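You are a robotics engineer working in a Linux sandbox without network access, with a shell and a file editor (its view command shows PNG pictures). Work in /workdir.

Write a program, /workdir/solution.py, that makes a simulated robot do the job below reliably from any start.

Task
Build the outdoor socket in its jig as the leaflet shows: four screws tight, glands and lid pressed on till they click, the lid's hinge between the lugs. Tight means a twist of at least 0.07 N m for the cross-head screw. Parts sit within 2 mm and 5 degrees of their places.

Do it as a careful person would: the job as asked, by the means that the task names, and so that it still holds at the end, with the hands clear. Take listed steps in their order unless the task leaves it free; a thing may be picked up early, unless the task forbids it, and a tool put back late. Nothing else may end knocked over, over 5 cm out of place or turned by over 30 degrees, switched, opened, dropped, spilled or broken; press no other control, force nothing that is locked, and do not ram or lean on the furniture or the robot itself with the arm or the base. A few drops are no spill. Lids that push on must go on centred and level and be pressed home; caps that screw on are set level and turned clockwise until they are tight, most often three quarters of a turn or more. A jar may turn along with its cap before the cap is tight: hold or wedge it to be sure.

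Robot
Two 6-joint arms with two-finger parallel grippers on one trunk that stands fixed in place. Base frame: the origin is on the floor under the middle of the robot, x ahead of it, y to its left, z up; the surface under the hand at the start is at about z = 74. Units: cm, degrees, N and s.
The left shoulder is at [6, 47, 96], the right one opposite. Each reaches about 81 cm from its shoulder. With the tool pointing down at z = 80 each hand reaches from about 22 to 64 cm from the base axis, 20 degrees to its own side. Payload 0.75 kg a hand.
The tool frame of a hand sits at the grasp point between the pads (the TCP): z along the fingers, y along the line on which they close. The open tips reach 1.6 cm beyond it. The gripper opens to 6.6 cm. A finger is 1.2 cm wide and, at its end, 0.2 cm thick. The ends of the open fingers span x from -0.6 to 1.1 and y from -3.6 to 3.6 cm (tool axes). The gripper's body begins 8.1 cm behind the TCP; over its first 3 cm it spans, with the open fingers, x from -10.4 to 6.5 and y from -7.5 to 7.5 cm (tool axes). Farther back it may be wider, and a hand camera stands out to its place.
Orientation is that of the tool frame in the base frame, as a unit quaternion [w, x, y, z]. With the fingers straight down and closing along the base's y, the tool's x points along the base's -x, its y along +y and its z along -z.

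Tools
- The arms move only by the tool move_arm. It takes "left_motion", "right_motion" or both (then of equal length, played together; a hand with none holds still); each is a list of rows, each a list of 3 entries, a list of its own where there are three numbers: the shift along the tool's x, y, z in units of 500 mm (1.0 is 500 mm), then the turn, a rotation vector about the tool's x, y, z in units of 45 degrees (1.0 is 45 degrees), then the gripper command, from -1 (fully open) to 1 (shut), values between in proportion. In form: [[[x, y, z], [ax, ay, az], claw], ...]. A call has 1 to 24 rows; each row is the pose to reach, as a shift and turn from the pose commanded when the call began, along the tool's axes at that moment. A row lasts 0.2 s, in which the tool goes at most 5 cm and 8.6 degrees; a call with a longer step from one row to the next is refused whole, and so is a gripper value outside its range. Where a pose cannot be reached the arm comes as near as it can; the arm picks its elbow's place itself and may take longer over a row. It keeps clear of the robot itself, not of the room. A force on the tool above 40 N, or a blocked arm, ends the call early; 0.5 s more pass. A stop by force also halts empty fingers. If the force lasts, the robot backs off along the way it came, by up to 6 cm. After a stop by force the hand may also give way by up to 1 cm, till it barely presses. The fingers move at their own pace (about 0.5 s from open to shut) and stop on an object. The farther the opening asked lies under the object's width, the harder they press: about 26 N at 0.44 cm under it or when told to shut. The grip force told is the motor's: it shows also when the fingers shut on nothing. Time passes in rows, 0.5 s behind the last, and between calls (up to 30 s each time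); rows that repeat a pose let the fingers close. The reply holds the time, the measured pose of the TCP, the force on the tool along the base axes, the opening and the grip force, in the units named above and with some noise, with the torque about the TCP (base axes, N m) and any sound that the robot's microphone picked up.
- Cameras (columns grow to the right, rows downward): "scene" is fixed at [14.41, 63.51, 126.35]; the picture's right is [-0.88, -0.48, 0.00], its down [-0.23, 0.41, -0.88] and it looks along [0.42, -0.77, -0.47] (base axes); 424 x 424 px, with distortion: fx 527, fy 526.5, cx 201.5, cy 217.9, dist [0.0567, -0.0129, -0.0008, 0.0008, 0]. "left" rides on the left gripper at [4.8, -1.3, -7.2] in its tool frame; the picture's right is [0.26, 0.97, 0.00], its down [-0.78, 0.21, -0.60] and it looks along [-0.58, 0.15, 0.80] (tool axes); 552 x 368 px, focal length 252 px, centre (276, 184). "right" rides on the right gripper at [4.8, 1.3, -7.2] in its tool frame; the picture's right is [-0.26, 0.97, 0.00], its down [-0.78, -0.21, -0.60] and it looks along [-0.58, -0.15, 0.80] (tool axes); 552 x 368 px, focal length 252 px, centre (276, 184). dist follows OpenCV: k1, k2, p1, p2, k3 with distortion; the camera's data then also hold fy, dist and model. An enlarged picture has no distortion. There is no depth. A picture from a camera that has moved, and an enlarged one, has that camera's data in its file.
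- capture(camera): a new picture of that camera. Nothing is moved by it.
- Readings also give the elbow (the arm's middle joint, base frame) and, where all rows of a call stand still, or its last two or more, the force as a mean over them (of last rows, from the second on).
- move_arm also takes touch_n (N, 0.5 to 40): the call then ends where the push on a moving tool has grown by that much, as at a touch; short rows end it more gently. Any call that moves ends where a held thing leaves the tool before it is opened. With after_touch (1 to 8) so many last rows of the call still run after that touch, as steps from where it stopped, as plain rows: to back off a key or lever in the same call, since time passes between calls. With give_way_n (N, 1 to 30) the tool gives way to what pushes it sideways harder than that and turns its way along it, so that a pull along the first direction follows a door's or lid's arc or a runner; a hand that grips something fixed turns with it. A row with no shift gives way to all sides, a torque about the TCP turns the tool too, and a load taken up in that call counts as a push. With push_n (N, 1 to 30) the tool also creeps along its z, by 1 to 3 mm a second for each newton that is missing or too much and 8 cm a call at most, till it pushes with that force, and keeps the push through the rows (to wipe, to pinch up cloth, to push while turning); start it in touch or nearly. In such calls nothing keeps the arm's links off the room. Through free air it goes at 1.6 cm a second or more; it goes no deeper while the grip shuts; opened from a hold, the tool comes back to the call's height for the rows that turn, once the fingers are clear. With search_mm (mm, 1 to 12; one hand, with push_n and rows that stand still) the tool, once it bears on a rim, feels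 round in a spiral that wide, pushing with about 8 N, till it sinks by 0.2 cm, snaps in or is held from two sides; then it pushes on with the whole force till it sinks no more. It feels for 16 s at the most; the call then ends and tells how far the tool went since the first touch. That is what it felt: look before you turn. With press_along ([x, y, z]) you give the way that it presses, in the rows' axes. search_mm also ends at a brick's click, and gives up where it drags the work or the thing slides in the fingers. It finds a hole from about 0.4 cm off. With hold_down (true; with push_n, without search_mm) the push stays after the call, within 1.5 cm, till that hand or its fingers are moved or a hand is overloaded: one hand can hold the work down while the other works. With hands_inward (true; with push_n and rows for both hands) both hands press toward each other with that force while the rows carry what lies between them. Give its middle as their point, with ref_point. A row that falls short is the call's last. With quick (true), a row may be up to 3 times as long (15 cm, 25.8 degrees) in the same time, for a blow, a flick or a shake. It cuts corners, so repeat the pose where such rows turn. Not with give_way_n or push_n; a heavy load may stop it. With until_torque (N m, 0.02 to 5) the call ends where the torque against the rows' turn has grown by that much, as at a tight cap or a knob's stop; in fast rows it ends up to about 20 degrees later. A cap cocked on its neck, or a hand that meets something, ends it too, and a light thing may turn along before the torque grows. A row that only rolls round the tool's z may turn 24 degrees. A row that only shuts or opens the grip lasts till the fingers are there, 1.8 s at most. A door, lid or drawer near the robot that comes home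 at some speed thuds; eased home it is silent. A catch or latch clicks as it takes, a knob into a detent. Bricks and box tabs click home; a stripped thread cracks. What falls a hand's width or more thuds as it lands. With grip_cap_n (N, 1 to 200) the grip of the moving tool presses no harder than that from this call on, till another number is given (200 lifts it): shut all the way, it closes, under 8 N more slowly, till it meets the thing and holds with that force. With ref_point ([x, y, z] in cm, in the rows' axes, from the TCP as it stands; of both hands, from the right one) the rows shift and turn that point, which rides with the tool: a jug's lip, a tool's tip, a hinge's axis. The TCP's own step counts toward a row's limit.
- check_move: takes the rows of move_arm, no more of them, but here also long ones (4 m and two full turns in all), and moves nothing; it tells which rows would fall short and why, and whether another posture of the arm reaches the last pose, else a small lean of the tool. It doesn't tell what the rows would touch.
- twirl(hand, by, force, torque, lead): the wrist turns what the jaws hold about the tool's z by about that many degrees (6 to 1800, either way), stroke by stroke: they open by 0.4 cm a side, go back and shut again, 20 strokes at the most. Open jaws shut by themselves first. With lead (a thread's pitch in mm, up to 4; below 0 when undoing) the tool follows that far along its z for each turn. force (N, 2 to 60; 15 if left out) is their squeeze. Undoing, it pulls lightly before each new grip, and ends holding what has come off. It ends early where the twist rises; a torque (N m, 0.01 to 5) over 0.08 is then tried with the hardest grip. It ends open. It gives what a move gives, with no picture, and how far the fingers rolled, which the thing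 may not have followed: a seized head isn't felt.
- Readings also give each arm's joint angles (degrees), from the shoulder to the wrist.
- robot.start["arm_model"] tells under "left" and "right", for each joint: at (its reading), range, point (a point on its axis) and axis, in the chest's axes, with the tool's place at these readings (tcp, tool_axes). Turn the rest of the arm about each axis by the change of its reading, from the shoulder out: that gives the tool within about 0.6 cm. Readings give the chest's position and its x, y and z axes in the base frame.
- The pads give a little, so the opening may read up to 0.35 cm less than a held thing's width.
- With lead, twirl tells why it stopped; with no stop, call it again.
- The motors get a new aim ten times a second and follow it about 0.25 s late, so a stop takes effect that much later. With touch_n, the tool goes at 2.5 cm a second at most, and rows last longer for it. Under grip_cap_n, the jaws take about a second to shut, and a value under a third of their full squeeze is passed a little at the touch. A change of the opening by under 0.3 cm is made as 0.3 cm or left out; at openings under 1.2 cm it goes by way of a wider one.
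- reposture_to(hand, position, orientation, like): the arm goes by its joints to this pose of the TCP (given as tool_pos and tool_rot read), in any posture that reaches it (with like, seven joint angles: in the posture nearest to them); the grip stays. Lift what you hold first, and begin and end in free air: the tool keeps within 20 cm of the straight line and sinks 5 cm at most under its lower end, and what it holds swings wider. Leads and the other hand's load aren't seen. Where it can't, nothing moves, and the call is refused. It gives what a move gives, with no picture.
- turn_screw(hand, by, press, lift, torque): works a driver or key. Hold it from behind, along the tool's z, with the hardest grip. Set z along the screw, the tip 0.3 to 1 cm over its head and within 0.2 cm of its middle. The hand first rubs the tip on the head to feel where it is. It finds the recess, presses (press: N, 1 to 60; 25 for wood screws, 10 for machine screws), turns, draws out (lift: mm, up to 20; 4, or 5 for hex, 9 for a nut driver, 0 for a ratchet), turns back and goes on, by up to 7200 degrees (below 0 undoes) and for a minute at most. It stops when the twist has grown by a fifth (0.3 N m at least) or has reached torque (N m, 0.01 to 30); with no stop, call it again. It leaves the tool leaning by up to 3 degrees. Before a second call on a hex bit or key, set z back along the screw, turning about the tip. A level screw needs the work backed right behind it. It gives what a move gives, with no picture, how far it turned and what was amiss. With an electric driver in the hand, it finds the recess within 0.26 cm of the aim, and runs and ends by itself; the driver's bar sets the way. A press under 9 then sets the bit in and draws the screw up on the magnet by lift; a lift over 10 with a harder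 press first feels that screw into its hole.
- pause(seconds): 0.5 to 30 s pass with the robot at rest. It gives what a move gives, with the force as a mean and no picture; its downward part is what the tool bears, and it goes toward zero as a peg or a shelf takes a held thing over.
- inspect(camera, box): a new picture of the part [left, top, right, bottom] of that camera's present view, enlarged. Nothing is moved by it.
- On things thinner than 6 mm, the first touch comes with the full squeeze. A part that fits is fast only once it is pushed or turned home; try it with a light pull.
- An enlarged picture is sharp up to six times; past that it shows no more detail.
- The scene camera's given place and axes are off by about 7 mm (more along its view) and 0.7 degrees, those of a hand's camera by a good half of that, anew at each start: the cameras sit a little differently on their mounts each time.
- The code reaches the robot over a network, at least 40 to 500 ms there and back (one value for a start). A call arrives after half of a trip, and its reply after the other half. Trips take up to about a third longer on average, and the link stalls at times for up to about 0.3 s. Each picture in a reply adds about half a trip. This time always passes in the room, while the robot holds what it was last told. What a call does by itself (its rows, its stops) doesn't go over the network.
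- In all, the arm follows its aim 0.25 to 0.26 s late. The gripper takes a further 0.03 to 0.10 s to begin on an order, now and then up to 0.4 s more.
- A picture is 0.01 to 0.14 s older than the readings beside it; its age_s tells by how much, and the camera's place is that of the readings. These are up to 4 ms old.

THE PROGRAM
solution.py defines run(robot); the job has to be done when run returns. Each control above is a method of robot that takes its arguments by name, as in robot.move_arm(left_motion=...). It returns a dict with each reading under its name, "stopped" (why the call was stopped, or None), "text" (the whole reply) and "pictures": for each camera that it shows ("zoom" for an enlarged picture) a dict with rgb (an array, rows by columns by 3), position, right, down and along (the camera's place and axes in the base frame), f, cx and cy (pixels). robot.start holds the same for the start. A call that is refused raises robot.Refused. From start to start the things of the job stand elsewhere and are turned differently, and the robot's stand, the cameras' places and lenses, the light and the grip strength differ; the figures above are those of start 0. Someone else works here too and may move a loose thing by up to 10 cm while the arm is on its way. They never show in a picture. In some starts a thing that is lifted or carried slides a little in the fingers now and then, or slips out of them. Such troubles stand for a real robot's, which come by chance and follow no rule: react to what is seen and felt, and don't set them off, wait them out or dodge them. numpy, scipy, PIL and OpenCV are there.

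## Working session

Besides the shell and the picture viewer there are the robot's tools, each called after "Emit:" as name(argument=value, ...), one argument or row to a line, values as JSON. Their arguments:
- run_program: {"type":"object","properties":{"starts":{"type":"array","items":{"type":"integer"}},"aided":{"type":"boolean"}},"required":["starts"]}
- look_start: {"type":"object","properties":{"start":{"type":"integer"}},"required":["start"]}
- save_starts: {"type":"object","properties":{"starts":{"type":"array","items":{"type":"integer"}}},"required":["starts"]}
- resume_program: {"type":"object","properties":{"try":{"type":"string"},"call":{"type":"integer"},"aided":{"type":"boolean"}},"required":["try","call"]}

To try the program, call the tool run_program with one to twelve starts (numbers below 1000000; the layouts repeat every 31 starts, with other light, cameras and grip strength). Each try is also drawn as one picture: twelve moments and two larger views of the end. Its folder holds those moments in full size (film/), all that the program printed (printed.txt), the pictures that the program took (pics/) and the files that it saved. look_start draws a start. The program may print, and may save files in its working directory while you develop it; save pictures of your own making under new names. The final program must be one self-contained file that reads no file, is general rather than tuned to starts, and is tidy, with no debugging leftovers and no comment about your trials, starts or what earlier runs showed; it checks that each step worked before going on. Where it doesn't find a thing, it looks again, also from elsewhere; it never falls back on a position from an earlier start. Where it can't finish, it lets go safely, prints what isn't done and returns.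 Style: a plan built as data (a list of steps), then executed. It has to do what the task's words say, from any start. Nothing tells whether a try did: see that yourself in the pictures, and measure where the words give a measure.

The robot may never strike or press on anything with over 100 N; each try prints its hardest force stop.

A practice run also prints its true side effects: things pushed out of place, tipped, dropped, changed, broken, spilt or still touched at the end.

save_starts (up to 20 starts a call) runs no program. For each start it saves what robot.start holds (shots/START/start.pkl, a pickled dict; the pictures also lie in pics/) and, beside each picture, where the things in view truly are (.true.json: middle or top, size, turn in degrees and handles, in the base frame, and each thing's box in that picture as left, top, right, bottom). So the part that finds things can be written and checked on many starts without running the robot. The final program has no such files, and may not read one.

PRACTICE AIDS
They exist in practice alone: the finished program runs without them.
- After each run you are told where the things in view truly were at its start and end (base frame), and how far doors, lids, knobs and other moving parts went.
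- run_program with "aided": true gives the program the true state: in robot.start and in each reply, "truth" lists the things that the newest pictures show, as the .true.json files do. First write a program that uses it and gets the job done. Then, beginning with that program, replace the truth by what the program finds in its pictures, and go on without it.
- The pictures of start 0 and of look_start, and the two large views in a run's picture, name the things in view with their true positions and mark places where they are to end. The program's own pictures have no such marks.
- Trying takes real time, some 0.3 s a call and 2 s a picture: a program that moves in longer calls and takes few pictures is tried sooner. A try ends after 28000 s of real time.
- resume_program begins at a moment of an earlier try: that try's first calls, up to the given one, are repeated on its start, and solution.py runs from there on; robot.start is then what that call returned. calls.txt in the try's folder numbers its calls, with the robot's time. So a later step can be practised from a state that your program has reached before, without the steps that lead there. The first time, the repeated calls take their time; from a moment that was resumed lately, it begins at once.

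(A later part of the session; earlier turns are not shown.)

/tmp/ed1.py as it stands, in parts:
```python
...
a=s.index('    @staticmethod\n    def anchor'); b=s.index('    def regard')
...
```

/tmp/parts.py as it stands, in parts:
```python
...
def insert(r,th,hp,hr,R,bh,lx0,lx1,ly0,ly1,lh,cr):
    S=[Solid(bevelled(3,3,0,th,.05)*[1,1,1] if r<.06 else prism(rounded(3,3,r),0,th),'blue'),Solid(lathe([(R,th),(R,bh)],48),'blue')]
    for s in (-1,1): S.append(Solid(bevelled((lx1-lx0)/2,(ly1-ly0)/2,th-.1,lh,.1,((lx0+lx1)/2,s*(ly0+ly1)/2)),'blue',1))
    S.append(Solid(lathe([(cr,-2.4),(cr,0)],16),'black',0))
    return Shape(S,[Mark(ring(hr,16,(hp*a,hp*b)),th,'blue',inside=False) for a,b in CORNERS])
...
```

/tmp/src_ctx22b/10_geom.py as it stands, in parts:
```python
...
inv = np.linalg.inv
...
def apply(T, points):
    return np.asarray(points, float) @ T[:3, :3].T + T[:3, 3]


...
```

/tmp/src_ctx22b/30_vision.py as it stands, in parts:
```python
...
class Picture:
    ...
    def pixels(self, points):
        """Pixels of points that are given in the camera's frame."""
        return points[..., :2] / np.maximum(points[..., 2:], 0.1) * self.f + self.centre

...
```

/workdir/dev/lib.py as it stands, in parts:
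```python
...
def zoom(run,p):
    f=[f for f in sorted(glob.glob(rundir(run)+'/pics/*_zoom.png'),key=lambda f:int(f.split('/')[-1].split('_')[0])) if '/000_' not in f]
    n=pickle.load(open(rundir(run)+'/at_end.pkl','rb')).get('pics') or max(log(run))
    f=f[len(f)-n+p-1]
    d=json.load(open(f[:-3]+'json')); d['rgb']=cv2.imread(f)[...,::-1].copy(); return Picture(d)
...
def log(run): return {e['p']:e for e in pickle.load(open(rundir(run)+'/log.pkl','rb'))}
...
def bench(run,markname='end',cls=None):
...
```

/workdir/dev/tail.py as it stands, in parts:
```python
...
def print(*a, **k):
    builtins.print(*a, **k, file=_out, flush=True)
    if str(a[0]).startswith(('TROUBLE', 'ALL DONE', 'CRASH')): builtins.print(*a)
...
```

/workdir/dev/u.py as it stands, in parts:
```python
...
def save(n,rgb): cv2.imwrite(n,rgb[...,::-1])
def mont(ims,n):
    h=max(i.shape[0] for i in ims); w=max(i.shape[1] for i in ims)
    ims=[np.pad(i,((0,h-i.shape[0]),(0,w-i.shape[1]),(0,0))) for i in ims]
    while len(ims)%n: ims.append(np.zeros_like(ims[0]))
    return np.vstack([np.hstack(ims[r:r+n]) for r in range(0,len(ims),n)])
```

View /tmp/a.png

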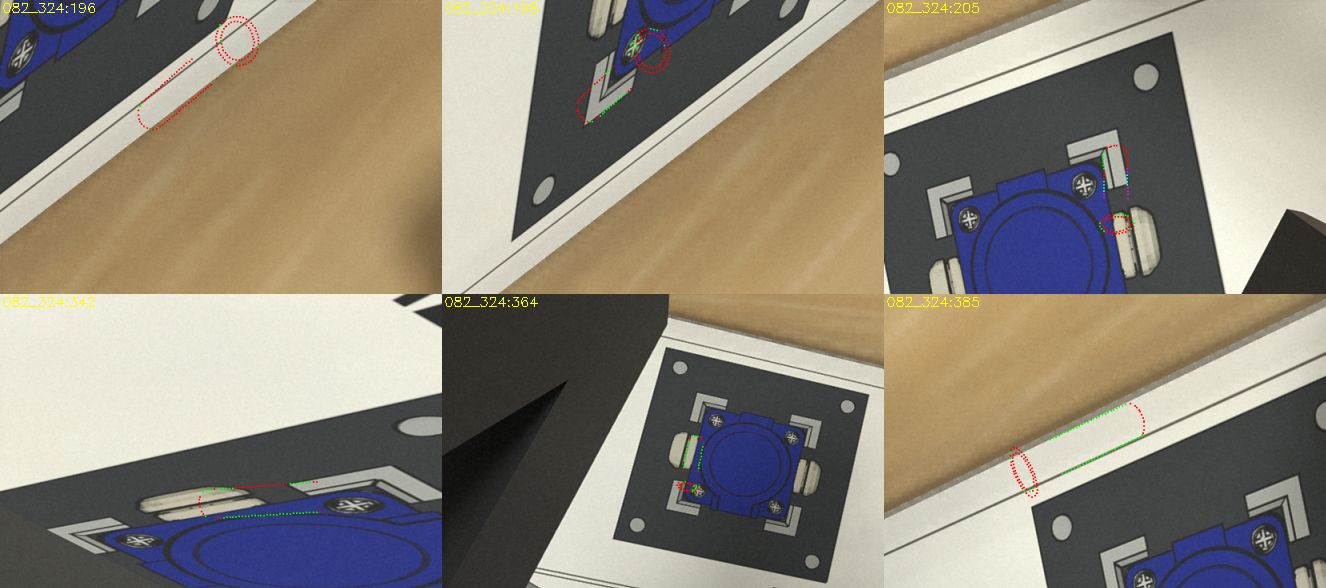

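```bash
cd /workdir; cat src/70_eyes.py; ls runs/082_start324/film
```

```text
# ---------------------------------------------------------------- looking

# Where a hand goes to look over the bench: side, TCP, heading and lean.
LOOKOUTS = [('right', (33, -12, 105), 0, 0), ('right', (36, -27, 106), 0, 0), ('left', (33, 12, 105), 0, 0),
            ('left', (38, 25, 104), 0, 0), ('right', (42, -8, 103), 10, 8), ('left', (46, 12, 103), -10, 8),
            ('right', (26, -14, 106), 0, -10), ('left', (25, 20, 106), 0, -10), ('left', (34, 4, 102), -30, 10),
            ('right', (34, -4, 102), 35, 10), ('right', (32, -24, 105), -25, 5), ('left', (34, 26, 104), 25, 5)]
# How a hand is held to look at one spot: its lean, and its being flipped.
STARES = [(23, True), (35, True), (10, True), (0, False), (15, False), (30, False)]
# The materials against which a thing of each colour still stands out.
CONTRASTS = {'white': ('slate', 'brown', 'blue'), 'blue': ('slate', 'brown', 'white', 'steel'),
             'dark': ('white',), 'brown': ()}


def colour_masks(rgb, table):
    """Which pixels are blue, white, dark or brown beside the table's wood."""
    c = np.log(rgb + 8)
    c -= np.median(c[table], 0)
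    cool, light, green = c[..., 2] - c[..., 0], c[..., 1], c[..., 2] - c[..., 1]
    blue = (cool > 1.0) & (green > 0.55)
    return {'blue': blue, 'white': (cool > 0.22) & (light > -0.55) & ~blue,
            'dark': (cool > 0) & (light < -0.55) & ~blue,
            'brown': (light < -0.5) & (c[..., 0] - light > 0.03) & (cool < 0.45)}


class Eyes(Bench):
    """Finds the things in the pictures of the hands' cameras."""

    def calibrate(self, arm):
        """Finds how the camera sits on the hand from the fingers' outline, against the brightest that was behind it."""
        data = dict(self.robot.start['pictures'][arm.side])
        for k, (_, position, heading, lean) in enumerate(look for look in LOOKOUTS if look[0] == arm.side):
            self.travel(arm, pose(position, pointing(heading, lean)))
            data['rgb'] = np.maximum(data['rgb'], self.snap(arm).rgb)
            fit = refine(Picture(data), make_fingers(OPEN), inv(arm.camera), prior=spread(0.6, 1.0, 0.6, 0.6),
                         widths=(14, 10, 7, 4, 2, 1, 0.8), spacing=2)
            print('  calib', arm.side, fit.score, untwist(inv(arm.camera) @ inv(fit.T)))  # DEV
            if fit.score > 0.95 - 0.04 * k and norm(rotvec(fit.T @ arm.camera)) < 2:
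                arm.camera = inv(fit.T)
                return
        raise Trouble('the %s fingers do not show clearly' % arm.side)

    def snap(self, arm, points=None, margin=0.5):
        """A new picture, enlarged on these points."""
        box = np.r_[0, 0, arm.lens.size]
        if points is not None:
            C = apply(inv(arm.T @ arm.camera), points)
            u = np.clip(arm.lens.pixels(C), 0, arm.lens.size)
            half = (u.max(0) - u.min(0)) / 2 + margin * arm.lens.f / max(C[:, 2].mean(), 3)
            half = np.clip((half / arm.lens.size).max(), 1 / 12, 0.5) * arm.lens.size
            middle = np.clip((u.max(0) + u.min(0)) / 2, half, arm.lens.size - half)
            box = np.r_[middle - half, middle + half]
        return Picture(self.robot.inspect(camera=arm.side, box=[int(round(v)) for v in box])['pictures']['zoom'])

    def around(self, arm, thing, T):
        """The shapes that may hide a thing at T or lie behind it, in the camera's frame."""
        view = inv(arm.T @ arm.camera)
        shapes = [(make_fingers(round(arm.width, 2)), inv(arm.camera))]
        sight = apply(view @ T, thing.shape.centre)
        things = [(t, t.T) for t in self.placed(*(t for t, _ in thing.holds))]
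        for t, place in things + [(a.held, a.T @ a.grip) for a in self.arms if a.held]:
            centre = apply(view @ place, t.shape.centre)
            spans = np.degrees(t.radius / norm(centre) + thing.radius / norm(sight))
            if t is not thing and angle_between(centre, sight) < 1.2 * spans:
                shapes.append((t.shape, view @ place))
        return shapes

    def match(self, arm, pic, thing, guesses, reach, prior, look=None):
        """The pose within `reach` of one of the guesses that suits the picture best, in the camera's frame."""
        view = inv(arm.T @ arm.camera)
        scale = pic.f / max(apply(view @ guesses[0], thing.shape.centre)[2], 3)
        grain = float(np.clip(0.03 * thing.radius * scale, 1, 6))
        fine = max(0.028 * scale, 1.2)
        others = self.around(arm, thing, guesses[0])
        look = look or (LYING_SCREW if thing.shape is SCREW and abs(guesses[0][2, 2]) < 0.5 else thing.look)
        starts = [(view @ T, view @ T) for T in guesses]
        width = max(0.6 * reach * scale, 2)
        if width > 2.5 * grain or len(guesses) > 3:
            starts = sweep(pic, look, [T for T, _ in starts], reach * scale, others, grain, keep=3)
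            width = 2.2 * grain
        widths = np.geomspace(width, max(0.6 * grain, 1), 3)
        fits = [(refine(pic, look, T, others, prior, mean, widths), mean) for T, mean in starts]
        if not fits:
            return Fit(view @ guesses[0])
        best, mean = max(fits, key=lambda f: f[0].score * f[0].count / (f[0].count + 15))
        best = refine(pic, look, best.T, others, prior, mean, (max(0.35 * grain, fine), fine), spacing=3)
        if len(guesses) > 1 and best.score > 0.4:
            quarters = [best.T @ turned(Z * a) for a in range(0, thing.period, 90)]
            best = max([refine(pic, look, T, others, prior, T, (2 * fine, fine), 3) for T in quarters],
                       key=lambda f: f.evidence, default=best)
        whole = pic.pixels(apply(best.T, thing.spots))
        hidden = cast(others, pic.rays(whole))[0] < apply(best.T, thing.shape.centre)[2] - thing.radius
        best.shown, best.merit = np.mean(pic.holds(whole) & ~hidden), best.evidence / (thing.radius * scale)
        return best

    @staticmethod
    def play(thing, slack, turn):
        """Covariance of a thing's pose, if it may have slid by `slack` and turned by `turn`."""
        sway = 0.1 if thing.fixed else 6 if thing.askew else 1
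        return inv(spread(slack / 2 + 0.01, 0.04 * sway, 0.4 * sway, turn / 2 + 0.05, thing.up))

    def anchor(self, arm, thing, fit):
        """Corrects the arm by what is known of a thing's pose, and a loose thing's pose by the arm.

        Gives False if a fixed thing is seen where it cannot be.
        """
        seen, noise = arm.camera @ fit.T, inv(fit.info + 1e-4 * np.eye(6))
        now, eye = arm.T @ seen, (arm.T @ arm.camera)[:3, 3]
        if not thing.period:                   # screws and holes are too small to show their distance but roughly
            open_height = (thing.fallen or thing.askew) and not (thing.fixed or thing.tumbled) and norm(seen[:3, 3]) < 8
            height = now[2, 3] if open_height and abs(now[2, 3] - thing.T[2, 3]) > 0.3 else thing.T[2, 3]
            place = eye + (now[:3, 3] - eye) * (height - eye[2]) / (now[2, 3] - eye[2])
            thing.put(pose(place, levelled(now, thing.up) if thing.tumbled else thing.T))
            return True
        if thing.fixed:
            agrees = arm.correct(seen, noise, thing.T, self.play(thing, 0, 0)) is not None
            if not agrees:
                arm.forget()
            return agrees
        known = levelled(pose(np.r_[now[:2, 3], thing.T[2, 3]], now), thing.up)
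        likeliest = arm.correct(seen, noise, known, self.play(thing, 40, 100))
        thing.put(now if likeliest is None else likeliest)
        return True

    def locate(self, arm, thing, slack=0.0, turn=0.0):
        """Looks at a thing that should lie within `slack` cm and `turn` degrees of where it is thought to."""
        arm.age()
        doubt = arm.doubt(thing.T)
        reach = 3 * blur(doubt) + slack
        pic = self.snap(arm, apply(thing.T, thing.look.points), reach + 0.2)
        yaws = np.arange(-(turn // 8), turn // 8 + 1) * 8 if thing.period or thing.tumbled else [0]
        prior = inv(3 * doubt + self.play(thing, slack, turn))
        if thing.tumbled and not thing.period:
            prior += spread(np.inf, 0.05, np.inf, np.inf, thing.up)
        fit = self.match(arm, pic, thing, thing.spun(thing.T, yaws), reach, prior)
        enough = min(0.36 + 0.08 * reach + (not thing.fixed), thing.sure)
        return fit.score >= enough and fit.count >= 35 and self.anchor(arm, thing, fit)

    def regard(self, arm, slack=0.1, turn=1.0):
        """Looks how the part lies in the fingers."""
        thing, T = arm.held, arm.T @ arm.grip
        pic = self.snap(arm, apply(T, thing.focus), 0.7)
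        fit = self.match(arm, pic, thing, [T], 2 * slack, spread(slack, slack, turn, turn))
        if fit.score < SURE + 0.05:
            moved = self.match(arm, pic, thing, [T], 0.8, spread(0.4, 0.4, 8, 8))
            between_fingers = abs(apply(arm.camera @ moved.T @ inv(arm.grip), TIP)[1]) < 0.25
            if between_fingers and moved.evidence > fit.evidence + 0.08 * fit.count:
                fit = moved
        found = fit.score > SURE and fit.count > 40
        if found:
            arm.grip = arm.camera @ fit.T
        return found

    def regard_screw(self, arm):
        """Looks whether the held screw has swung about its head.  Gives its angle to the vertical."""
        screw, T = arm.held, arm.T @ arm.grip
        head = apply(T, -0.2 * Z)
        swings = [pose(head, rot(arm.T[:3, 1] * angle)) @ pose(-head) @ T for angle in range(-90, 91, 15)]
        pic = self.snap(arm, np.vstack([apply(swung, screw.spots) for swung in swings]))
        fit = max((self.match(arm, pic, screw, [swung], 0.25, spread(0.12, 0.12, 6, 6)) for swung in swings),
                  key=lambda f: f.evidence)
        print('  swing %.2f n%d ev %.0f tilt %.0f' % (fit.score, fit.count, fit.evidence, angle_between((arm.T @ arm.camera @ fit.T)[:3, 2], Z)))  # DEV
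        if fit.score > SURE + 0.05 and fit.count > 100:        # little of it may show past the fingers
            arm.grip = arm.camera @ fit.T
        return angle_between((arm.T @ arm.grip)[:3, 2], Z)

    def ground(self, places, thing):
        """The height at which a thing would come to lie at each of these places."""
        eye = np.array([45, 0, 1000.0])
        below = [(t.shape, pose(-eye) @ t.T) for t in (self.jig, self.stand, self.block, self.box, self.insert)
                 if t in self.placed(thing)]
        return eye[2] + (TABLE - eye[2]) * np.minimum(cast(below, at_height(places, TABLE) - eye)[0], 1)

    def spots(self, arm, pic, thing):
        """Places on the bench where the picture has a patch of the thing's colour and size."""
        view, cell = inv(arm.T @ arm.camera), 0.5
        grid = np.stack(np.meshgrid(np.arange(20, BACK, cell), np.arange(-60, 60, cell), indexing='ij'), -1)

        def pixels(z):
            return pic.pixels(apply(view, np.dstack([grid, np.broadcast_to(z, grid.shape[:2])])))

        rays = pic.rays(np.mgrid[2:pic.size[1]:4, 2:pic.size[0]:4].reshape(2, -1).T[:, ::-1])
        _, material, owner = cast([(make_fingers(round(arm.width, 2)), inv(arm.camera))] +
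                                  [(t.shape, view @ t.T) for t in self.placed(thing) if t.colour], rays)
        hidden = (owner >= 0) & ~np.isin(material, [MATERIAL[m] for m in CONTRASTS[thing.colour] if thing.fallen])
        hidden = cv2.dilate(hidden.reshape((pic.size[1] + 1) // 4, -1).astype(np.uint8), np.ones((3, 3)))
        hidden = cv2.resize(hidden, tuple(pic.size), interpolation=cv2.INTER_NEAREST) > 0
        u = pixels(TABLE)
        u = u[pic.holds(u)].astype(int)
        u = u[~hidden[u[:, 1], u[:, 0]]]
        if len(u) < 50:
            return []
        mask = colour_masks(pic.smooth, (u[:, 1], u[:, 0]))[thing.colour] & ~hidden
        if thing.fallen:
            body, base = apply(thing.rests[0], thing.shape.points), self.ground(grid.reshape(-1, 2), thing)
        else:
            body, base = thing.shape.solids[0].points, np.full(grid.size // 2, thing.height)
        base = base.reshape(grid.shape[:2])
        u = pixels(base + body[:, 2].mean()).astype(np.float32)
        top = cv2.remap(mask.astype(np.float32), u[..., 0], u[..., 1], cv2.INTER_LINEAR)
        size = np.sqrt(np.prod(np.ptp(body[:, :2], axis=0))) / cell
        top = cv2.morphologyEx(top, cv2.MORPH_CLOSE, np.ones((int(min(size, 10)) | 1,) * 2), borderValue=0)
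        patch = cv2.GaussianBlur(top, (0, 0), 0.35 * size) - 0.8 * cv2.GaussianBlur(top, (0, 0), 0.9 * size)
        if thing.fallen:
            patch /= 1 + (norm(grid - thing.last_seen[:2], axis=2) / 25) ** 2
        found = []
        while len(found) < 5 and patch.max() > (0.05 if thing.fallen else 0.09):
            best = np.unravel_index(patch.argmax(), patch.shape)
            patch[norm(grid - grid[best], axis=2) < max(size * cell, 2)] = 0
            found.append(flat(*grid[best], base[best]))
        return found

    def likely(self, arm, pic, thing):
        """Poses at which a wide picture may show the thing, the best first."""
        fits = [self.match(arm, pic, thing, thing.facings(T, 12), 1 + 0.4 * thing.radius, spread(3, 1.5, 3, 10))
                for T in self.spots(arm, pic, thing)]
        fits = sorted((f for f in fits if f.shown > 0.6 and f.score > 0.4), key=lambda f: -f.score)
        return [arm.T @ arm.camera @ f.T for f in fits[:2]]

    def discover(self, arm, pic, thing):
        """Looks for a thing in a wide picture, and makes sure of it in an enlarged one."""
        for T in self.likely(arm, pic, thing):
            close = self.snap(arm, apply(T, thing.shape.points), 1.2)
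            prior = inv(3 * arm.doubt(T) + inv(spread(3, 3, 1, 10)))
            fit = self.match(arm, close, thing, thing.facings(T, 10), 1.0, prior)
            seen = arm.T @ arm.camera @ fit.T
            upright = angle_between(seen[:3, 2], Z) < 10 and abs(seen[2, 3] - thing.height) < 3.5
            if fit.score > SURE and fit.shown > 0.6 and upright:
                fit.T = fit.T @ turned(Z * (wrap(yaw_of(seen), thing.period) - yaw_of(seen)))
                thing.T = pose(Z * thing.height)
                if thing is self.jig:
                    self.square_up(arm, fit)
                else:
                    self.anchor(arm, thing, fit)
                return

    def leaning(self, arm, pic, thing, poses, reach):
        """The best fit for a thing that hangs askew on something, and so lies higher than in one of these poses."""
        def askew(T):
            middle = apply(T, thing.shape.centre)
            sight = middle - (arm.T @ arm.camera)[:3, 3]
            return [pose(middle + sight / sight[2] * 0.4 * thing.radius, rot(np.r_[tilt, 0])) @ pose(-middle) @ F
                    for tilt in np.vstack([ring(15, 6), ring(32, 10)]) for F in thing.facings(T, 18)]

        prior = spread(2, 2, 12, 12)
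        fit = max((self.match(arm, pic, thing, askew(T), reach, prior) for T in poses), key=lambda f: f.evidence)
        if thing is not self.box:
            return fit
        seen, centre = arm.T @ arm.camera @ fit.T, thing.shape.centre          # its outline is nearly that of a cube
        sides = [seen @ pose(centre, R) @ pose(-centre) for R in Rotation.create_group('O').as_matrix()]
        return max([fit, *(self.match(arm, pic, thing, [T], 0.6, prior) for T in sides)], key=lambda f: f.evidence)

    def lying(self, arm, thing, spot, rests):
        """Looks how a thing lies near a spot.  Gives the best fit, and its rest among these unless it is askew."""
        def clear(fit):
            return fit.evidence > 0.42 * fit.count and fit.shown > 0.6 and fit.merit > 1.2 * thing.clarity

        reach = 1 + 0.3 * thing.radius
        pic = self.snap(arm, apply(spot, prism(ring(thing.radius, 8), 0, thing.radius)), reach)
        fits = [(self.match(arm, pic, thing, thing.facings(spot @ rest, 12), reach,
                            spread(2, thing.radius ** 2 / 20, 1.5, 10, rest[2, :3])), rest) for rest in rests]
        fit, rest = max(fits, key=lambda f: f[0].evidence)
        beside = self.room(np.array([[*spot[:2, 3], TABLE + 1, 0]]), self.placed(), False) < 0.8 * thing.radius
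        if (beside or thing.losses > 2) and not clear(fit):
            askew = self.leaning(arm, pic, thing, [spot @ rest for rest in rests], reach)
            if clear(askew) and askew.evidence > fit.evidence + 0.05 * askew.count:
                return askew, None
        return fit, rest

    def recover(self, arm, pic, thing):
        """Looks for a part that may have fallen on any of its sides, on top of something or into its seat.

        If it does not show well enough, gives the place that is worth a better look, if any.
        """
        def middle(fit):
            return apply(arm.T @ arm.camera @ fit.T, thing.shape.centre)

        seat, thing.askew = self.jig.T @ thing.seat, True
        spots = [(spot, thing.rests + thing.sunk) for spot in self.spots(arm, pic, thing)]
        mouth = pose(seat[:3, 3] + 0.6 * seat[:3, 2] * (1, 1, 0))
        if norm((seat[:3, 3] - thing.last_seen)[:2]) < 10:
            spots.insert(1, (mouth, [pose(R=seat)]))
        best, rest = Fit(np.eye(4)), None
        for spot, rests in spots:
            fit, found = self.lying(arm, thing, spot, rests)
            twin = any(t.shape is thing.shape and norm(t.middle - middle(fit)) < 0.7 * thing.radius
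                       for t in self.placed())
            if fit.merit > best.merit and not twin:
                best, rest = fit, None if spot is mouth else found
            if best.merit > 2 * thing.clarity:
                break
        if best.merit < 1.2 * thing.sure or best.shown < 0.6:
            return middle(best) if best.merit > 0.5 * thing.sure else None
        thing.T = seen = arm.T @ arm.camera @ best.T
        if rest is not None:
            rest = max(thing.alike(rest), key=lambda alike: alike[2, :3] @ seen[2, :3])
            floors = TABLE, *self.ground(thing.middle[None, :2], thing)
            height = min(floors, key=lambda z: abs(z + rest[2, 3] - seen[2, 3]))
            thing.T = pose(Z * height) @ rest
            self.anchor(arm, thing, best)
        return None

    def viewpoints(self, point, distance):
        """Arms with postures from which their cameras look down on a point from different sides, the steepest first."""
        found, best = [], []
        for arm, (lean, flipped), heading in itertools.product(self.arms, STARES, range(-60, 91, 30)):
            R = pointing(heading * arm.sign, lean) @ rot(Z * 180 * flipped)
            sight = R @ arm.camera[:3, :3] @ unit(np.array([0, -0.25, 1]))
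            q = arm.solve(pose(point - distance * sight - R @ arm.camera[:3, 3], R), spare=5)
            if q is not None and not arm.held and self.room(self.balls(arm, q, OPEN), self.placed()) > 2.5:
                found.append((angle_between(sight, -Z) + 0.1 * arm.apart(q, arm.q), sight, arm, q))
        for view in sorted(found, key=lambda f: f[0]):
            if all(angle_between(view[1], other[1]) > 20 for other in best):
                best.append(view)
        return [view[2:] for view in best[:2]]

    def search(self, things):
        """Looks for these things from one place after another, first where they were last, till all are found."""
        def lost():
            return [t for t in things if t.T is None]

        places = [t.last_seen for t in lost() if t.last_seen is not None]
        views = [view for place in places for view in self.viewpoints(place, 26)]
        views += [(getattr(self, side), pose(position, pointing(heading, lean)))
                  for side, position, heading, lean in LOOKOUTS]
        while views and lost():
            arm, view = views.pop(0)
            if not arm.held and arm.claw > -1:
                self.open_hand(arm, OPEN)
            try:
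                self.travel(arm, view)
            except NoWay:
                continue
            arm.age()
            if self.jig.fixed and self.in_view(arm, self.jig, arm.T) > 0.45:
                self.locate(arm, self.jig)
            pic = self.snap(arm)
            for thing in (t for t in things if t.T is None):
                hint = (self.recover if thing.fallen else self.discover)(arm, pic, thing)
                if hint is not None and len(places) < 5 and all(norm(hint - place) > 4 for place in places[1:]):
                    places.append(hint)
                    views[:0] = self.viewpoints(hint, 19)
        for thing in lost():
            thing.fallen = bool(thing.rests) and thing.last_seen is not None
            thing.losses += 1
        if lost():
            raise Missing('could not find the ' + ', the '.join(t.name for t in lost()))

    def review(self, parts):
        """Looks over the bench with the fixed camera.  Gives those of the loose parts that have left their places."""
        pic, moved = Picture(self.robot.capture(camera='scene')['pictures']['scene']), []
        view = inv(pic.T)
        u = pic.pixels(apply(view, at_height(RELAYS, TABLE)))
        masks = colour_masks(pic.smooth, tuple(u[pic.holds(u)].astype(int).T[::-1]))
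        bare = ~(masks['blue'] | masks['white'] | masks['dark'])
        for part in parts:
            outline = cv2.convexHull(pic.pixels(apply(view @ part.T, part.shape.points)).astype(np.int32))
            window = cv2.fillConvexPoly(np.zeros(bare.shape, np.uint8), outline, 1)
            shown = masks[part.colour] & (cv2.dilate(window, np.ones((21, 21))) > 0)
            print('  review', part.name, window.sum(), shown.sum(), None if part.patch is None else (part.patch.sum(), bare[part.patch].mean().round(2)))  # DEV
            if part.patch is not None and bare[part.patch].mean() > 0.35:
                part.lose()
                moved.append(part)
            elif shown.sum() > 0.25 * window.sum():
                part.patch = shown
        return moved

    def square_up(self, arm, fit):
        """Takes the jig, which is bolted square to the bench, as the measure of all places and directions."""
        seen, self.jig.fixed = arm.camera @ fit.T, True
        square = flat(*(arm.T @ seen)[:2, 3], PLATE)
        found = arm.correct(seen, inv(fit.info), square, self.play(self.jig, 40, 0), np.inf)
        self.jig.T = flat(*found[:2, 3], PLATE)

    @staticmethod
    def in_view(arm, thing, tool):
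        """The share of a thing that the camera sees past the fingers and what they hold, with the tool at that pose."""
        points = apply(inv(tool @ arm.camera) @ thing.T, thing.spots)
        shapes = [(make_fingers(round(arm.width, 2)), inv(arm.camera))]
        shapes += [(arm.held.shape, inv(arm.camera) @ arm.grip)] if arm.held else []
        return np.mean(arm.lens.holds(arm.lens.pixels(points)) & (cast(shapes, points)[2] < 0))
00_0s.png
01_76s.png
02_207s.png
03_378s.png
04_591s.png
05_793s.png
06_1105s.png
07_1458s.png
08_1731s.png
09_2007s.png
10_2392s.png
11_2576s.png
```

View /workdir/runs/082_start324/film.png

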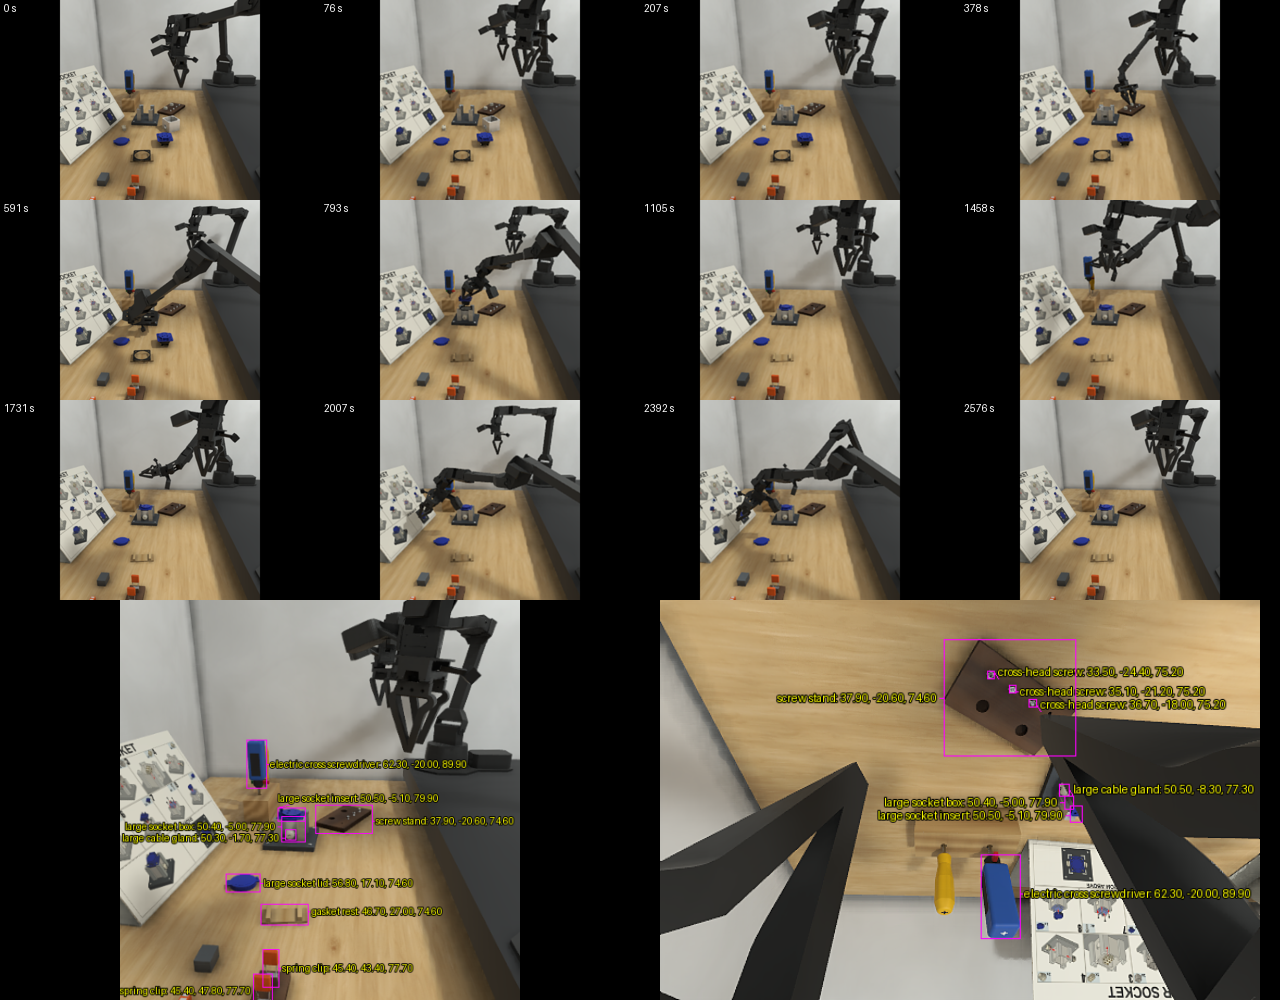

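```bash
cd /workdir; export OMP_NUM_THREADS=1 OPENBLAS_NUM_THREADS=1; cat > /tmp/q.py <<'E'
import sys; sys.path.insert(0,'/workdir/dev')
from lib import *
L=log('082_start324')
print(L[140].keys())
last=None
for p,e in sorted(L.items()):
    if p<134: continue
    s=[(np.round(t['centre'],1).tolist(),t.get('tilt')) for t in (e.get('truth') or []) if 'screw' in t['name'] and 'cross-head' in t['name'] and t['centre'][0]>42]
    if s: print(p,e['side'],s,end=' | ')
E
python3 /tmp/q.py | cut -c1-3000; cat dev/tail.py | head -120
```

```text
dict_keys(['n', 'p', 'side', 'name', 'holds', 'T', 'score', 'guesses', 'reach', 'prior', 'others', 'cam', 'camera', 'q', 'truth', 'errors', 'P', 'info', 'count', 'evidence'])
134 left [([52.7, -3.2, 82.4], 1)] | 135 right [([59.5, -9.4, 74.3], 80)] | 137 right [([59.5, -9.4, 74.3], 80)] | 138 right [([59.5, -9.4, 74.3], 80)] | 139 right [([59.5, -9.4, 74.3], 80)] | 140 right [([59.5, -9.4, 74.3], 80)] | 141 right [([59.5, -9.4, 74.3], 80)] | 142 right [([59.5, -9.4, 74.3], 80)] | 143 left [([59.5, -9.4, 74.3], 80)] | 145 left [([59.5, -9.4, 74.3], 80)] | 146 left [([59.5, -9.4, 74.3], 80)] | 147 left [([59.5, -9.4, 74.3], 80)] | 148 left [([59.5, -9.4, 74.3], 80)] | 149 left [([59.5, -9.4, 74.3], 80)] | 150 left [([59.5, -9.4, 74.3], 80)] | 151 right [([59.5, -9.4, 74.3], 80)] | 153 right [([59.5, -9.4, 74.3], 80)] | 154 right [([59.5, -9.4, 74.3], 80)] | 155 right [([59.5, -9.4, 74.3], 80)] | 156 right [([59.5, -9.4, 74.3], 80)] | 157 right [([59.5, -9.4, 74.3], 80)] | 158 right [([59.5, -9.4, 74.3], 80)] | 159 right [([59.5, -9.4, 74.3], 80)] | 161 right [([59.5, -9.4, 74.3], 80)] | 162 right [([59.5, -9.4, 74.3], 80)] | 163 right [([59.5, -9.4, 74.3], 80)] | 164 right [([59.5, -9.4, 74.3], 80)] | 165 right [([59.5, -9.4, 74.3], 80)]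 | 166 right [([59.5, -9.4, 74.3], 80)] | 167 right [([59.5, -9.4, 74.3], 80)] | 169 right [([59.5, -9.4, 74.3], 80)] | 170 right [([59.5, -9.4, 74.3], 80)] | 171 right [([59.5, -9.4, 74.3], 80)] | 172 right [([59.5, -9.4, 74.3], 80)] | 173 right [([59.5, -9.4, 74.3], 80)] | 174 right [([59.5, -9.4, 74.3], 80)] | 175 right [([59.5, -9.4, 74.3], 80)] | 177 right [([59.5, -9.4, 74.3], 80)] | 178 right [([59.5, -9.4, 74.3], 80)] | 179 right [([59.5, -9.4, 74.3], 80)] | 180 right [([59.5, -9.4, 74.3], 80)] | 182 left [([59.5, -9.4, 74.3], 80)] | 183 left [([59.5, -9.4, 74.3], 80)] | 184 left [([59.5, -9.4, 74.3], 80)] | 185 left [([59.5, -9.4, 74.3], 80)] | 186 left [([59.5, -9.4, 74.3], 80)] | 187 left [([59.5, -9.4, 74.3], 80)] | 189 left [([59.5, -9.4, 74.3], 80)] | 190 left [([59.5, -9.4, 74.3], 80)] | 191 left [([59.5, -9.4, 74.3], 80)] | 192 left [([59.5, -9.4, 74.3], 80)] | 193 left [([59.5, -9.4, 74.3], 80)] | 194 left [([59.5, -9.4, 74.3], 80)] | 196 left [([59.5, -9.4, 74.3], 80)] | 197 left [([59.5, -9.4, 74.3], 80)] | 198 left [([59.5, -9.4, 74.3], 80)] | 199 left [([59.5, -9.4, 74.3], 80)] | 200 left [([59.5, -9.4, 74.3], 80)] | 201 left [([59.5, -9.4, 74.3], 80)] | 202 left [([59.5, -9.4, 74.3], 80)] | 204 left [([59.5, -9.4, 74.3], 80)] | 205 left [([59.5, -9.4, 74.3], 80)] | 206 left [([59.5, -9.4, 74.3], 80)] | 207 left [([59.5, -9.4, 74.3], 80)] | 208 left [([59.5, -9.4, 74.3], 80)] | 210 right [([59.5, -9.4, 74.3], 80)] | 211 right [([59.5, -9.4, 74.3], 80)] | 212 right [([59.5, -9.4, 74.3], 80)] | 213 right [([59.5, -9.4, 74.3], 80)] | 214 right [([59.5, -9.4, 74.3], 80)] | 215 right [([59.5, -9.4, 74.3], 80)] | 217 right [([59.5, -9.4, 74.3], 80)] | 218 right [([59.5, -9.4, 74.3], 80)] | 219 right [([59.5, -9.4, 74.3], 80)] | 220 right [([59.5, -9.4, 74.3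], 80)] | 221 right [([59.5, -9.4, 74.3], 80)] | 222 right [([59.5, -9.4, 74.3], 80)] | 224 right [([59.5, -9.4, 74.3]

# ================================================================ DEV
import pickle, base64, zlib
np.set_printoptions(suppress=True, linewidth=200, precision=2)
import builtins
_out = open('dev.txt', 'w')
def print(*a, **k):
    builtins.print(*a, **k, file=_out, flush=True)
    if str(a[0]).startswith(('TROUBLE', 'ALL DONE', 'CRASH')): builtins.print(*a)
class Counted:
    def __init__(s, robot, n=0):
        s._r, s.n, s.pics, s.truth, s.clock = robot, n, 0, None, 0
        s.start = robot.start
    def __getattr__(s, k):
        f = getattr(s._r, k)
        if k == 'Refused': return f
        def g(**a):
            s.n += 1
            r = f(**a)
            if k == 'inspect': s.pics += 1
            s.truth = r.get('truth', s.truth); s.clock = r.get('clock', s.clock)
            if k == 'check_move' and 'short' in r['text']: print('  [%d] CHECK' % s.n, r['text'][:400])
            if 'out of reach' in r['text']: print('  [%d] SHORT' % s.n, [l for l in r['text'].split('\n') if 'out of reach' in l])
            if r.get('stopped'): print('  [%d] STOPPED' % s.n, r['stopped'])
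            for l in r['text'].split('\n'):
                if any(w in l.lower() for w in ('sound', 'snap', 'click', 'thud', 'crack', 'heard', 'microphone')): print('  [%d] ' % s.n, l[:200])
            return r
        return g
LOG = []
_match = Eyes.match
def _m(self, arm, pic, thing, guesses, reach, prior, look=None):
    fit = _match(self, arm, pic, thing, guesses, reach, prior, look)
    if pic.f > arm.lens.f * 1.001 or len(guesses) < 4:
        W = arm.T @ arm.camera @ fit.T; g = min(guesses, key=lambda g: norm(rotvec(inv(g) @ W)))
        print('  [%d p%d] %s sees %s %.2f n%d reach %.1f d' % (self.robot.n, self.robot.pics, arm.side[0], thing.name, fit.score, fit.count, reach), (W - g)[:3, 3], rotvec(W @ inv(g)).round(1))
        names = {id(t.shape): t.name for t in self.things}
        LOG.append(dict(n=self.robot.n, p=self.robot.pics, side=arm.side, name=thing.name, holds=[(h.name, T) for h, T in thing.holds], T=fit.T, score=fit.score, guesses=guesses, reach=reach, prior=prior,
                        others=[(names.get(id(s), round(arm.width, 2)), T) for s, T in self.around(arm, thing, guesses[0])],
                        cam=arm.T @ arm.camera, camera=arm.camera, q=arm.q, truth=self.robot.truth, errors=arm.errors.copy(), P=arm.covariance, info=fit.info, count=fit.count, evidence=fit.evidence))
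    return fit
Eyes.match = _m
def traced(cls, name, show):
    f = getattr(cls, name)
    def g(self, *a, **k):
        r = f(self, *a, **k); print('[%d] %s' % (self.robot.n, name), show(self, r, *a, **k)); return r
    setattr(cls, name, g)
traced(Driving, 'clearing', lambda s, r, a, p: (p.T[:3, 3], r))
traced(Hands, 'plan', lambda s, r, p, *a: r and (p.name, a[:1], r[0].side, round(math.degrees(math.acos(min(1, -(r[2] @ r[1].T)[2, 2])))), apply(r[1].T, TIP), 'F' if r[1].flipped else 'n', r[2][:2, 3], round(yaw_of(r[2])), (r[2] @ r[1].T)[:3, 2], r[3]))
traced(Hands, 'pick', lambda s, r, arm, p, g: (r, arm.width, None if not r else untwist(g.T @ arm.grip)))
traced(Arm, 'jaws', lambda s, r, o, *a: (o, s.width))
traced(Arm, 'settle', lambda s, r, T, *a, **k: (s.off(T), rotvec(s.T @ inv(T))))
SET = []
_follow = Arm.follow
def _f(self, path, learn=0.6, rest=1, **o):
    sag, q0 = self.sag.copy(), self.q
    r = _follow(self, path, learn, rest, **o)
    if learn != 0.6: SET.append(dict(n=self.robot.n, side=self.side, path=path[-5:], q0=q0, q=self.q, sag=sag, way=self.way, off=self.off(self.tool(path[-1])), held=self.held and self.held.name))
    return r
Arm.follow = _f
def dump(b):
    idx = lambda t: None if t is None else b.things.index(t)
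    return dict(n=b.robot.n, pics=b.robot.pics, start={k: v for k, v in b.robot.start.items()},
                arms=[{k: (idx(v) if k == 'held' else v) for k, v in a.__dict__.items() if k not in ('robot', 'lens')} for a in b.arms],
                things=[dict({k: v for k, v in t.__dict__.items() if k in ('T', 'fixed', 'height', 'done', 'fallen', 'last_seen', 'askew', 'losses')}, holds=[(idx(h), T) for h, T in t.holds]) for t in b.things],
                extra=getattr(b, 'extra', None), home=getattr(b, 'home', None))
def mark(b, name):
    d = dump(b); st = d['start'] = {k: v for k, v in d['start'].items() if k != 'truth'}
    st['pictures'] = {k: {kk: (vv[:1, :1] * 0 if kk == 'rgb' else vv) for kk, vv in v.items()} for k, v in st['pictures'].items()}
    pickle.dump(d, open('at_%s.pkl' % name, 'wb')); print('MARK', name, 'call', b.robot.n, 'clock', b.robot.clock)
def begin(cls, robot, state):
    if state is None:
        b = cls(Counted(robot)); b.extra = None; return b
    d = pickle.loads(zlib.decompress(base64.b64decode(state)))
    r = Counted(robot, d['n']); r.start = d['start']
    for v in r.start['pictures'].values(): v['rgb'] = np.zeros((368, 552, 3), np.uint8)
    b = cls(r); b.extra = d['extra']; b.home = d.get('home')
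    for a, s in zip(b.arms, d['arms']):
        a.__dict__.update(s); a.held = None if s['held'] is None else b.things[s['held']]
    for t, s in zip(b.things, d['things']):
        t.__dict__.update(s); t.hold([(b.things[i], T) for i, T in s['holds']])
    return b
def tru(b, name):
    for t in b.robot.truth or []:
        if name in t['name']: print('  TRUTH', t['name'], t['centre'], 'yaw', wrap(t.get('yaw', 0) + 90), 'tilt', t.get('tilt'))
def run(robot):
    b = begin(Job, robot, STATE)
    try: experiment(b)
    except Trouble as e: print('TROUBLE', e)
    except Exception:
        import traceback; print('CRASH', traceback.format_exc()[-700:])
    finally:
        pickle.dump(LOG, open('log.pkl', 'wb')); pickle.dump(SET, open('set.pkl', 'wb')); mark(b, 'end'); print(('.' * 99 + '\n') * 0, end='')
def again(f, *a, n=3):
    for k in range(n):
        try: return f(*a)
        except Slipped as e: print('SLIP', e)
    raise Trouble('slips')
def near_truth(b, name, p):
    c=[t for t in b.robot.truth or [] if name in t['name']]
    if c:
        t=min(c,key=lambda x:norm(np.subtract(x['centre'][:2],p[:2]))); print('  TRUTH', t['name'], t.get('pivot',t['centre']), 'yaw', t.get('yaw',t.get('now')), 'tilt', t.get('tilt'), t.get('foot_top_z','')); return t
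```

```bash
cd /workdir; export OMP_NUM_THREADS=1 OPENBLAS_NUM_THREADS=1; cat > /tmp/q.py <<'E'
import sys; sys.path.insert(0,'/workdir/dev')
from lib import *
run='082_start324'
L=log(run)
ims=[]
b=bench(run,'s9')
for p in (136,144,152,160,168,176):
    e=L[p+1]; pic=zoom(run,p); im=pic.rgb.copy()
    u=pic.pixels(apply(inv(e['cam']),np.array([[59.5,-9.4,74.3]])))[0]
    cv2.circle(im,tuple(int(v) for v in u),22,(255,0,0),1)
    for k in range(1,8):
        if p+k in L and L[p+k]['name']=='screw 1':
            g=L[p+k]['guesses'][0]; v=pic.pixels(apply(inv(e['cam']),g[None,:3,3]))[0]
            cv2.putText(im,str(k),tuple(int(x) for x in v),0,.4,(0,255,0),1)
    ims.append(cv2.resize(im,None,fx=.8,fy=.8,interpolation=cv2.INTER_AREA))
save('/tmp/a.png',mont(ims,3))
E
python3 /tmp/q.py; cat src/60_cell.py | sed -n 1,200p
```

```text
# ---------------------------------------------------------------- the bench

LEANS = (0, 8, 15, 22, 29, 36, 44, 52)
RELAYS = [(x, y) for x in (29, 32, 35, 38, 41, 44) for y in range(-18, 19, 3)]     # places that both hands reach
SURE = 0.62      # share of its outline that a thing must show


class Thing:
    """Something on the bench.  `height` is that of its origin where it is first found.

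    It looks the same again after a turn by `period`; 0 stands for any turn.
    `tumbles` are the turns into the poses in which it may lie after a fall; `sunk` are poses in a hole of the stand.
    `patch` is where the fixed camera last saw it.
    """

    def __init__(self, name, shape, height, colour=None, period=360, tumbles=()):
        self.name, self.shape, self.height = name, shape, height
        self.colour, self.period = colour, period
        self.radius = norm(shape.points - shape.centre, axis=1).max()
        self.T = self.last_seen = self.patch = None
        self.fixed = self.fallen = self.askew = False
        self.pad, self.focus, self.sunk = 0.0, shape.points, []
        self.clarity, self.losses = SURE, 0
        self.hold([])
        self.skin = np.vstack([np.linspace(s.a, s.b, 9).reshape(-1, 3) for s in shape.solids])
        self.spots = self.skin[np.unique((self.skin / min(1.5, self.radius / 2)).round(), axis=0, return_index=True)[1]]
        self.rests = [self.resting(turn) for turn in tumbles]

    def resting(self, turn):
        """Its pose when it is turned so and lies on the ground with its middle over the origin."""
        R = rot(turn)
        return pose(-np.r_[R[:2] @ self.shape.centre, (self.shape.points @ R[2]).min()], R)

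    @property
    def sure(self):
        """The share of its outline that it must show: less each time that it is lost."""
        return max(self.clarity * 0.85 ** self.losses, 0.32)

    @property
    def middle(self):
        return apply(self.T, self.shape.centre)

    @property
    def up(self):
        """The vertical in the thing's own axes."""
        return self.T[2, :3]

    @property
    def tumbled(self):
        return self.up[2] < 0.9

    @property
    def heights(self):
        return apply(self.T, self.shape.points)[:, 2]

    def spun(self, T, angles):
        """The pose T turned about the vertical through the thing's middle."""
        return [T @ pose(self.shape.centre, rot(T[2, :3] * a)) @ pose(-self.shape.centre) for a in angles]

    def facings(self, T, step):
        """The pose T turned about the vertical in all the ways that look different."""
        return self.spun(T, np.arange(0, (self.period or 1) if abs(T[2, 2]) > 0.9 else 360, step))

    def hold(self, pairs):
        """Notes the things that come with this one, each with its place; it is known by their looks too."""
        self.holds = pairs
        self.look = Shape(self.shape.solids + [s.moved(place) for t, place in pairs for s in t.shape.solids],
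                          self.shape.marks + [m.moved(place) for t, place in pairs for m in t.shape.marks])

    def put(self, T):
        """Notes where the thing lies, and with it all that comes with it."""
        self.T = T
        for thing, place in self.holds:
            thing.T = None if T is None else T @ place

    def lose(self, fallen=False):
        self.last_seen, self.fixed, self.patch = np.r_[self.middle[:2], TABLE + 1], False, None
        self.fallen |= fallen and bool(self.rests)
        self.losses += 1
        self.put(None)


class Grip:
    """A way to hold a part: the fingers' ends meet it at height z, `ahead` and `aside` of its axis.

    The fingers come with `opening`.  At the seat they let go with `loose`, from `drop` above it.
    In a `rough` grip the part may turn till it is `least` wide.
    """

    def __init__(self, width, opening, z, heading, lean, flipped, ahead, aside, cost):
        R = pointing(heading, lean) @ rot(Z * 180 * flipped)
        self.T = pose(rot(Z * heading) @ (ahead, aside, z) - R @ TIP, R)
        self.width, self.opening, self.flipped = width, opening, flipped
        self.loose, self.drop, self.drop_cost = opening, 0.0, 0.0
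        self.least, self.rough = max(width - 0.5, width / 2), False
        self.cost = cost + lean / 60 + 0.12 * ahead


def grips(width, opening, z, headings, leans, aheads=(0,), asides=(0,), plain=0.0, cost=0.0):
    """All of these grips.  `plain` is the further cost of a hand whose camera is on the robot's side."""
    return [Grip(width, opening, z, heading, lean, flipped, ahead, aside, cost + (not flipped) * plain)
            for heading in headings for lean in leans for flipped in (True, False) for ahead in aheads
            for aside in asides if ahead <= lean / 9]


def past(solids, ways):
    """The grips whose fingers keep off these solids of the part while they shut."""
    shape = Shape(solids)
    return [g for g in ways if all(shape.distance(apply(g.T, hand_cloud(opening, 1)[:, :3])).min() > 0.3
                                   for opening in (g.width, (g.width + g.opening) / 2, g.opening))]


class Part(Thing):
    """A part of the socket.  `seat` is its place in the jig; it comes there along its axis from `lift` away.

    `waists` are heights on its axis about which it may be pinched from any side, the second when it has toppled.
    """

    def __init__(self, name, shape, height, colour, period, tumbles, seat, lift, ways, waists, squeeze=200, gap=0.15):
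        super().__init__(name, shape, height, colour, period, tumbles)
        self.seat, self.lift, self.grips, self.waists, self.squeeze, self.gap = seat, lift, ways, waists, squeeze, gap
        self.round = shape in (GLAND, SCREW)
        self.misfit = (0.2, 0.25, 3.0)         # how far it may seem off its seat: across, in height and turned
        self.span = 6.0                        # a pinch wider than this is a poor hold
        self.chance = np.random.default_rng(0)

    def alike(self, T):
        """The poses that are as good as T."""
        return [T @ turned(Z * a) for a in np.arange(0, 360, 7.5 if self.round else self.period)]

    def ease(self, play, drops=(0.0,), gap=0.12, cost=0.0):
        """Has the fingers open by no more than `play` at the seat, and stop where they are still `gap` off the box."""
        for grip in self.grips:
            grip.loose = grip.width + play
            cloud = apply(grip.T, np.vstack([hand_cloud(w, 1)[:, :3] for w in (grip.width, grip.loose)]))
            grip.drop = next((d for d in drops if BOX.distance(apply(self.seat, cloud + Z * d)).min() > gap), drops[-1])
            grip.drop_cost = cost * (grip.drop ** 2 - drops[0] ** 2)

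    def pinches(self, waist):
        """Grips on whatever stands out most at a waist as the part lies now.  They only serve to move it."""
        axis = min(self.T[:3, :3].T, key=lambda a: abs(a[2]))
        frame = inv(self.T) @ flat(*apply(self.T, Z * waist), math.degrees(math.atan2(axis[1], axis[0])))
        points, found = apply(inv(frame), self.skin), []
        for lean, flipped in itertools.product(LEANS[::2] + LEANS[-1:], (True, False)):
            z, ahead, sides = max(points[:, 2].min() + 0.1 + lean / 130, -0.15), min(lean / 80, 0.4), []
            for heading in range(0, 360, 15):
                x, y, depth = apply(inv(Grip(0, 0, z, heading, lean, flipped, ahead, 0, 0).T), points).T
                back = TIP[2] - depth
                caught = (back > -0.08) & (x > -0.25 - 0.36 * back) & (x < 1.0 + 0.205 * back)
                sides.append([(y * s * (-1) ** flipped - 0.1 * np.maximum(back, 0))[caught].max() for s in (1, -1)])
            widths = np.sum(sides, 1)
            for k in np.nonzero(widths < OPEN - 0.22)[0]:
                aside = (sides[k][0] - sides[k][1]) / 2
                grip = Grip(widths[k], min(widths[k] + 1.2, OPEN), z, 15 * k, lean, flipped, ahead, aside, 1)
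                grip.T = frame @ grip.T
                grip.rough = bool(k % 6 or widths[k] > min(widths[k - 1], widths[k + 1]) + 0.05)
                if grip.rough or self.round:
                    grip.least = max(widths.min() - 1.5, 0.2)
                    grip.cost += grip.rough + 0.7 * (widths[k] - widths.min())
                grip.cost += 4 * max(widths[k] - self.span, 0)
                grip.cost += self.chance.uniform(0, 0.5)       # so that others get their turn
                found.append(grip)
        return found


@functools.lru_cache(maxsize=32)
def hand_cloud(opening, sign):
    """Balls (x, y, z, radius) that cover the gripper, in the tool's frame."""
    balls = []
    for back in np.r_[0:4.6:0.3, 5, 5.8, 7]:
        xs = np.linspace(max(-0.11 - 0.36 * back, -2.8), 0.86 + 0.205 * back + 0.8 * (back > 4.6), 3)
        ys = np.linspace(min(0.1 * back, 0.6), min(0.23 + 0.432 * back, 2.7), 2 + (back > 1.5))
        balls += [(x, s * (opening / 2 + y), 1.6 - back, 0) for x in xs for s in (-1, 1) for y in ys]
    balls += [(x, y, z, 0.8) for x in (-1.6, 2.4) for y in np.linspace(-7, 7, 11) for z in (-7.4, -8.8)]
    balls += [(x, y, z, 1.0)
              for x, z in ((-6, -8.9), (-7.9, -8.9), (-9.7, -8.9), (-10.6, -10.6), (-10, -12.8), (-7, -12.8))
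              for y in (-2, 0, 2)]
    balls += [(-1, 0, z, 4.2) for z in (-11.5, -14.5, -17.5, -20)] + [(5, 1.3 * sign, -7.7, 2.0)]
    return np.array(balls)


class Bench:
    """The two arms among the things, and how they get about without touching any."""

    def __init__(self, robot):
        self.robot = robot
        self.left, self.right = self.arms = Arm(robot, 'left'), Arm(robot, 'right')
        sides, around = (0, 90, 180, 270), range(0, 360, 10)
        faces = [0 * X, 90 * X, 90 * Y, 180 * X]
        self.jig = Thing('jig', JIG, PLATE, 'dark', 90)
        self.stand = Thing('stand', STAND, TABLE + 1.3, 'brown')
        self.driver = Thing('electric driver', DRIVER, TABLE + 0.6, 'blue')
        self.driver.pad, self.driver.lift = 0.4, BORE_DEPTH + 1
        self.driver.focus = DRIVER.points[DRIVER.points[:, 2] < 12]
        self.block = Thing('tool block', BLOCK, TABLE + 7)
        self.bore = Thing('hole in the tool block', BORE, TABLE + 7, period=0)
        self.hole = Thing('screw hole', SCREW_HOLE, PLATE + FLANGE, period=0)
        self.rest = Thing('gasket rest', REST, TABLE + 1.3)
        self.rest.pad = 0.15
```

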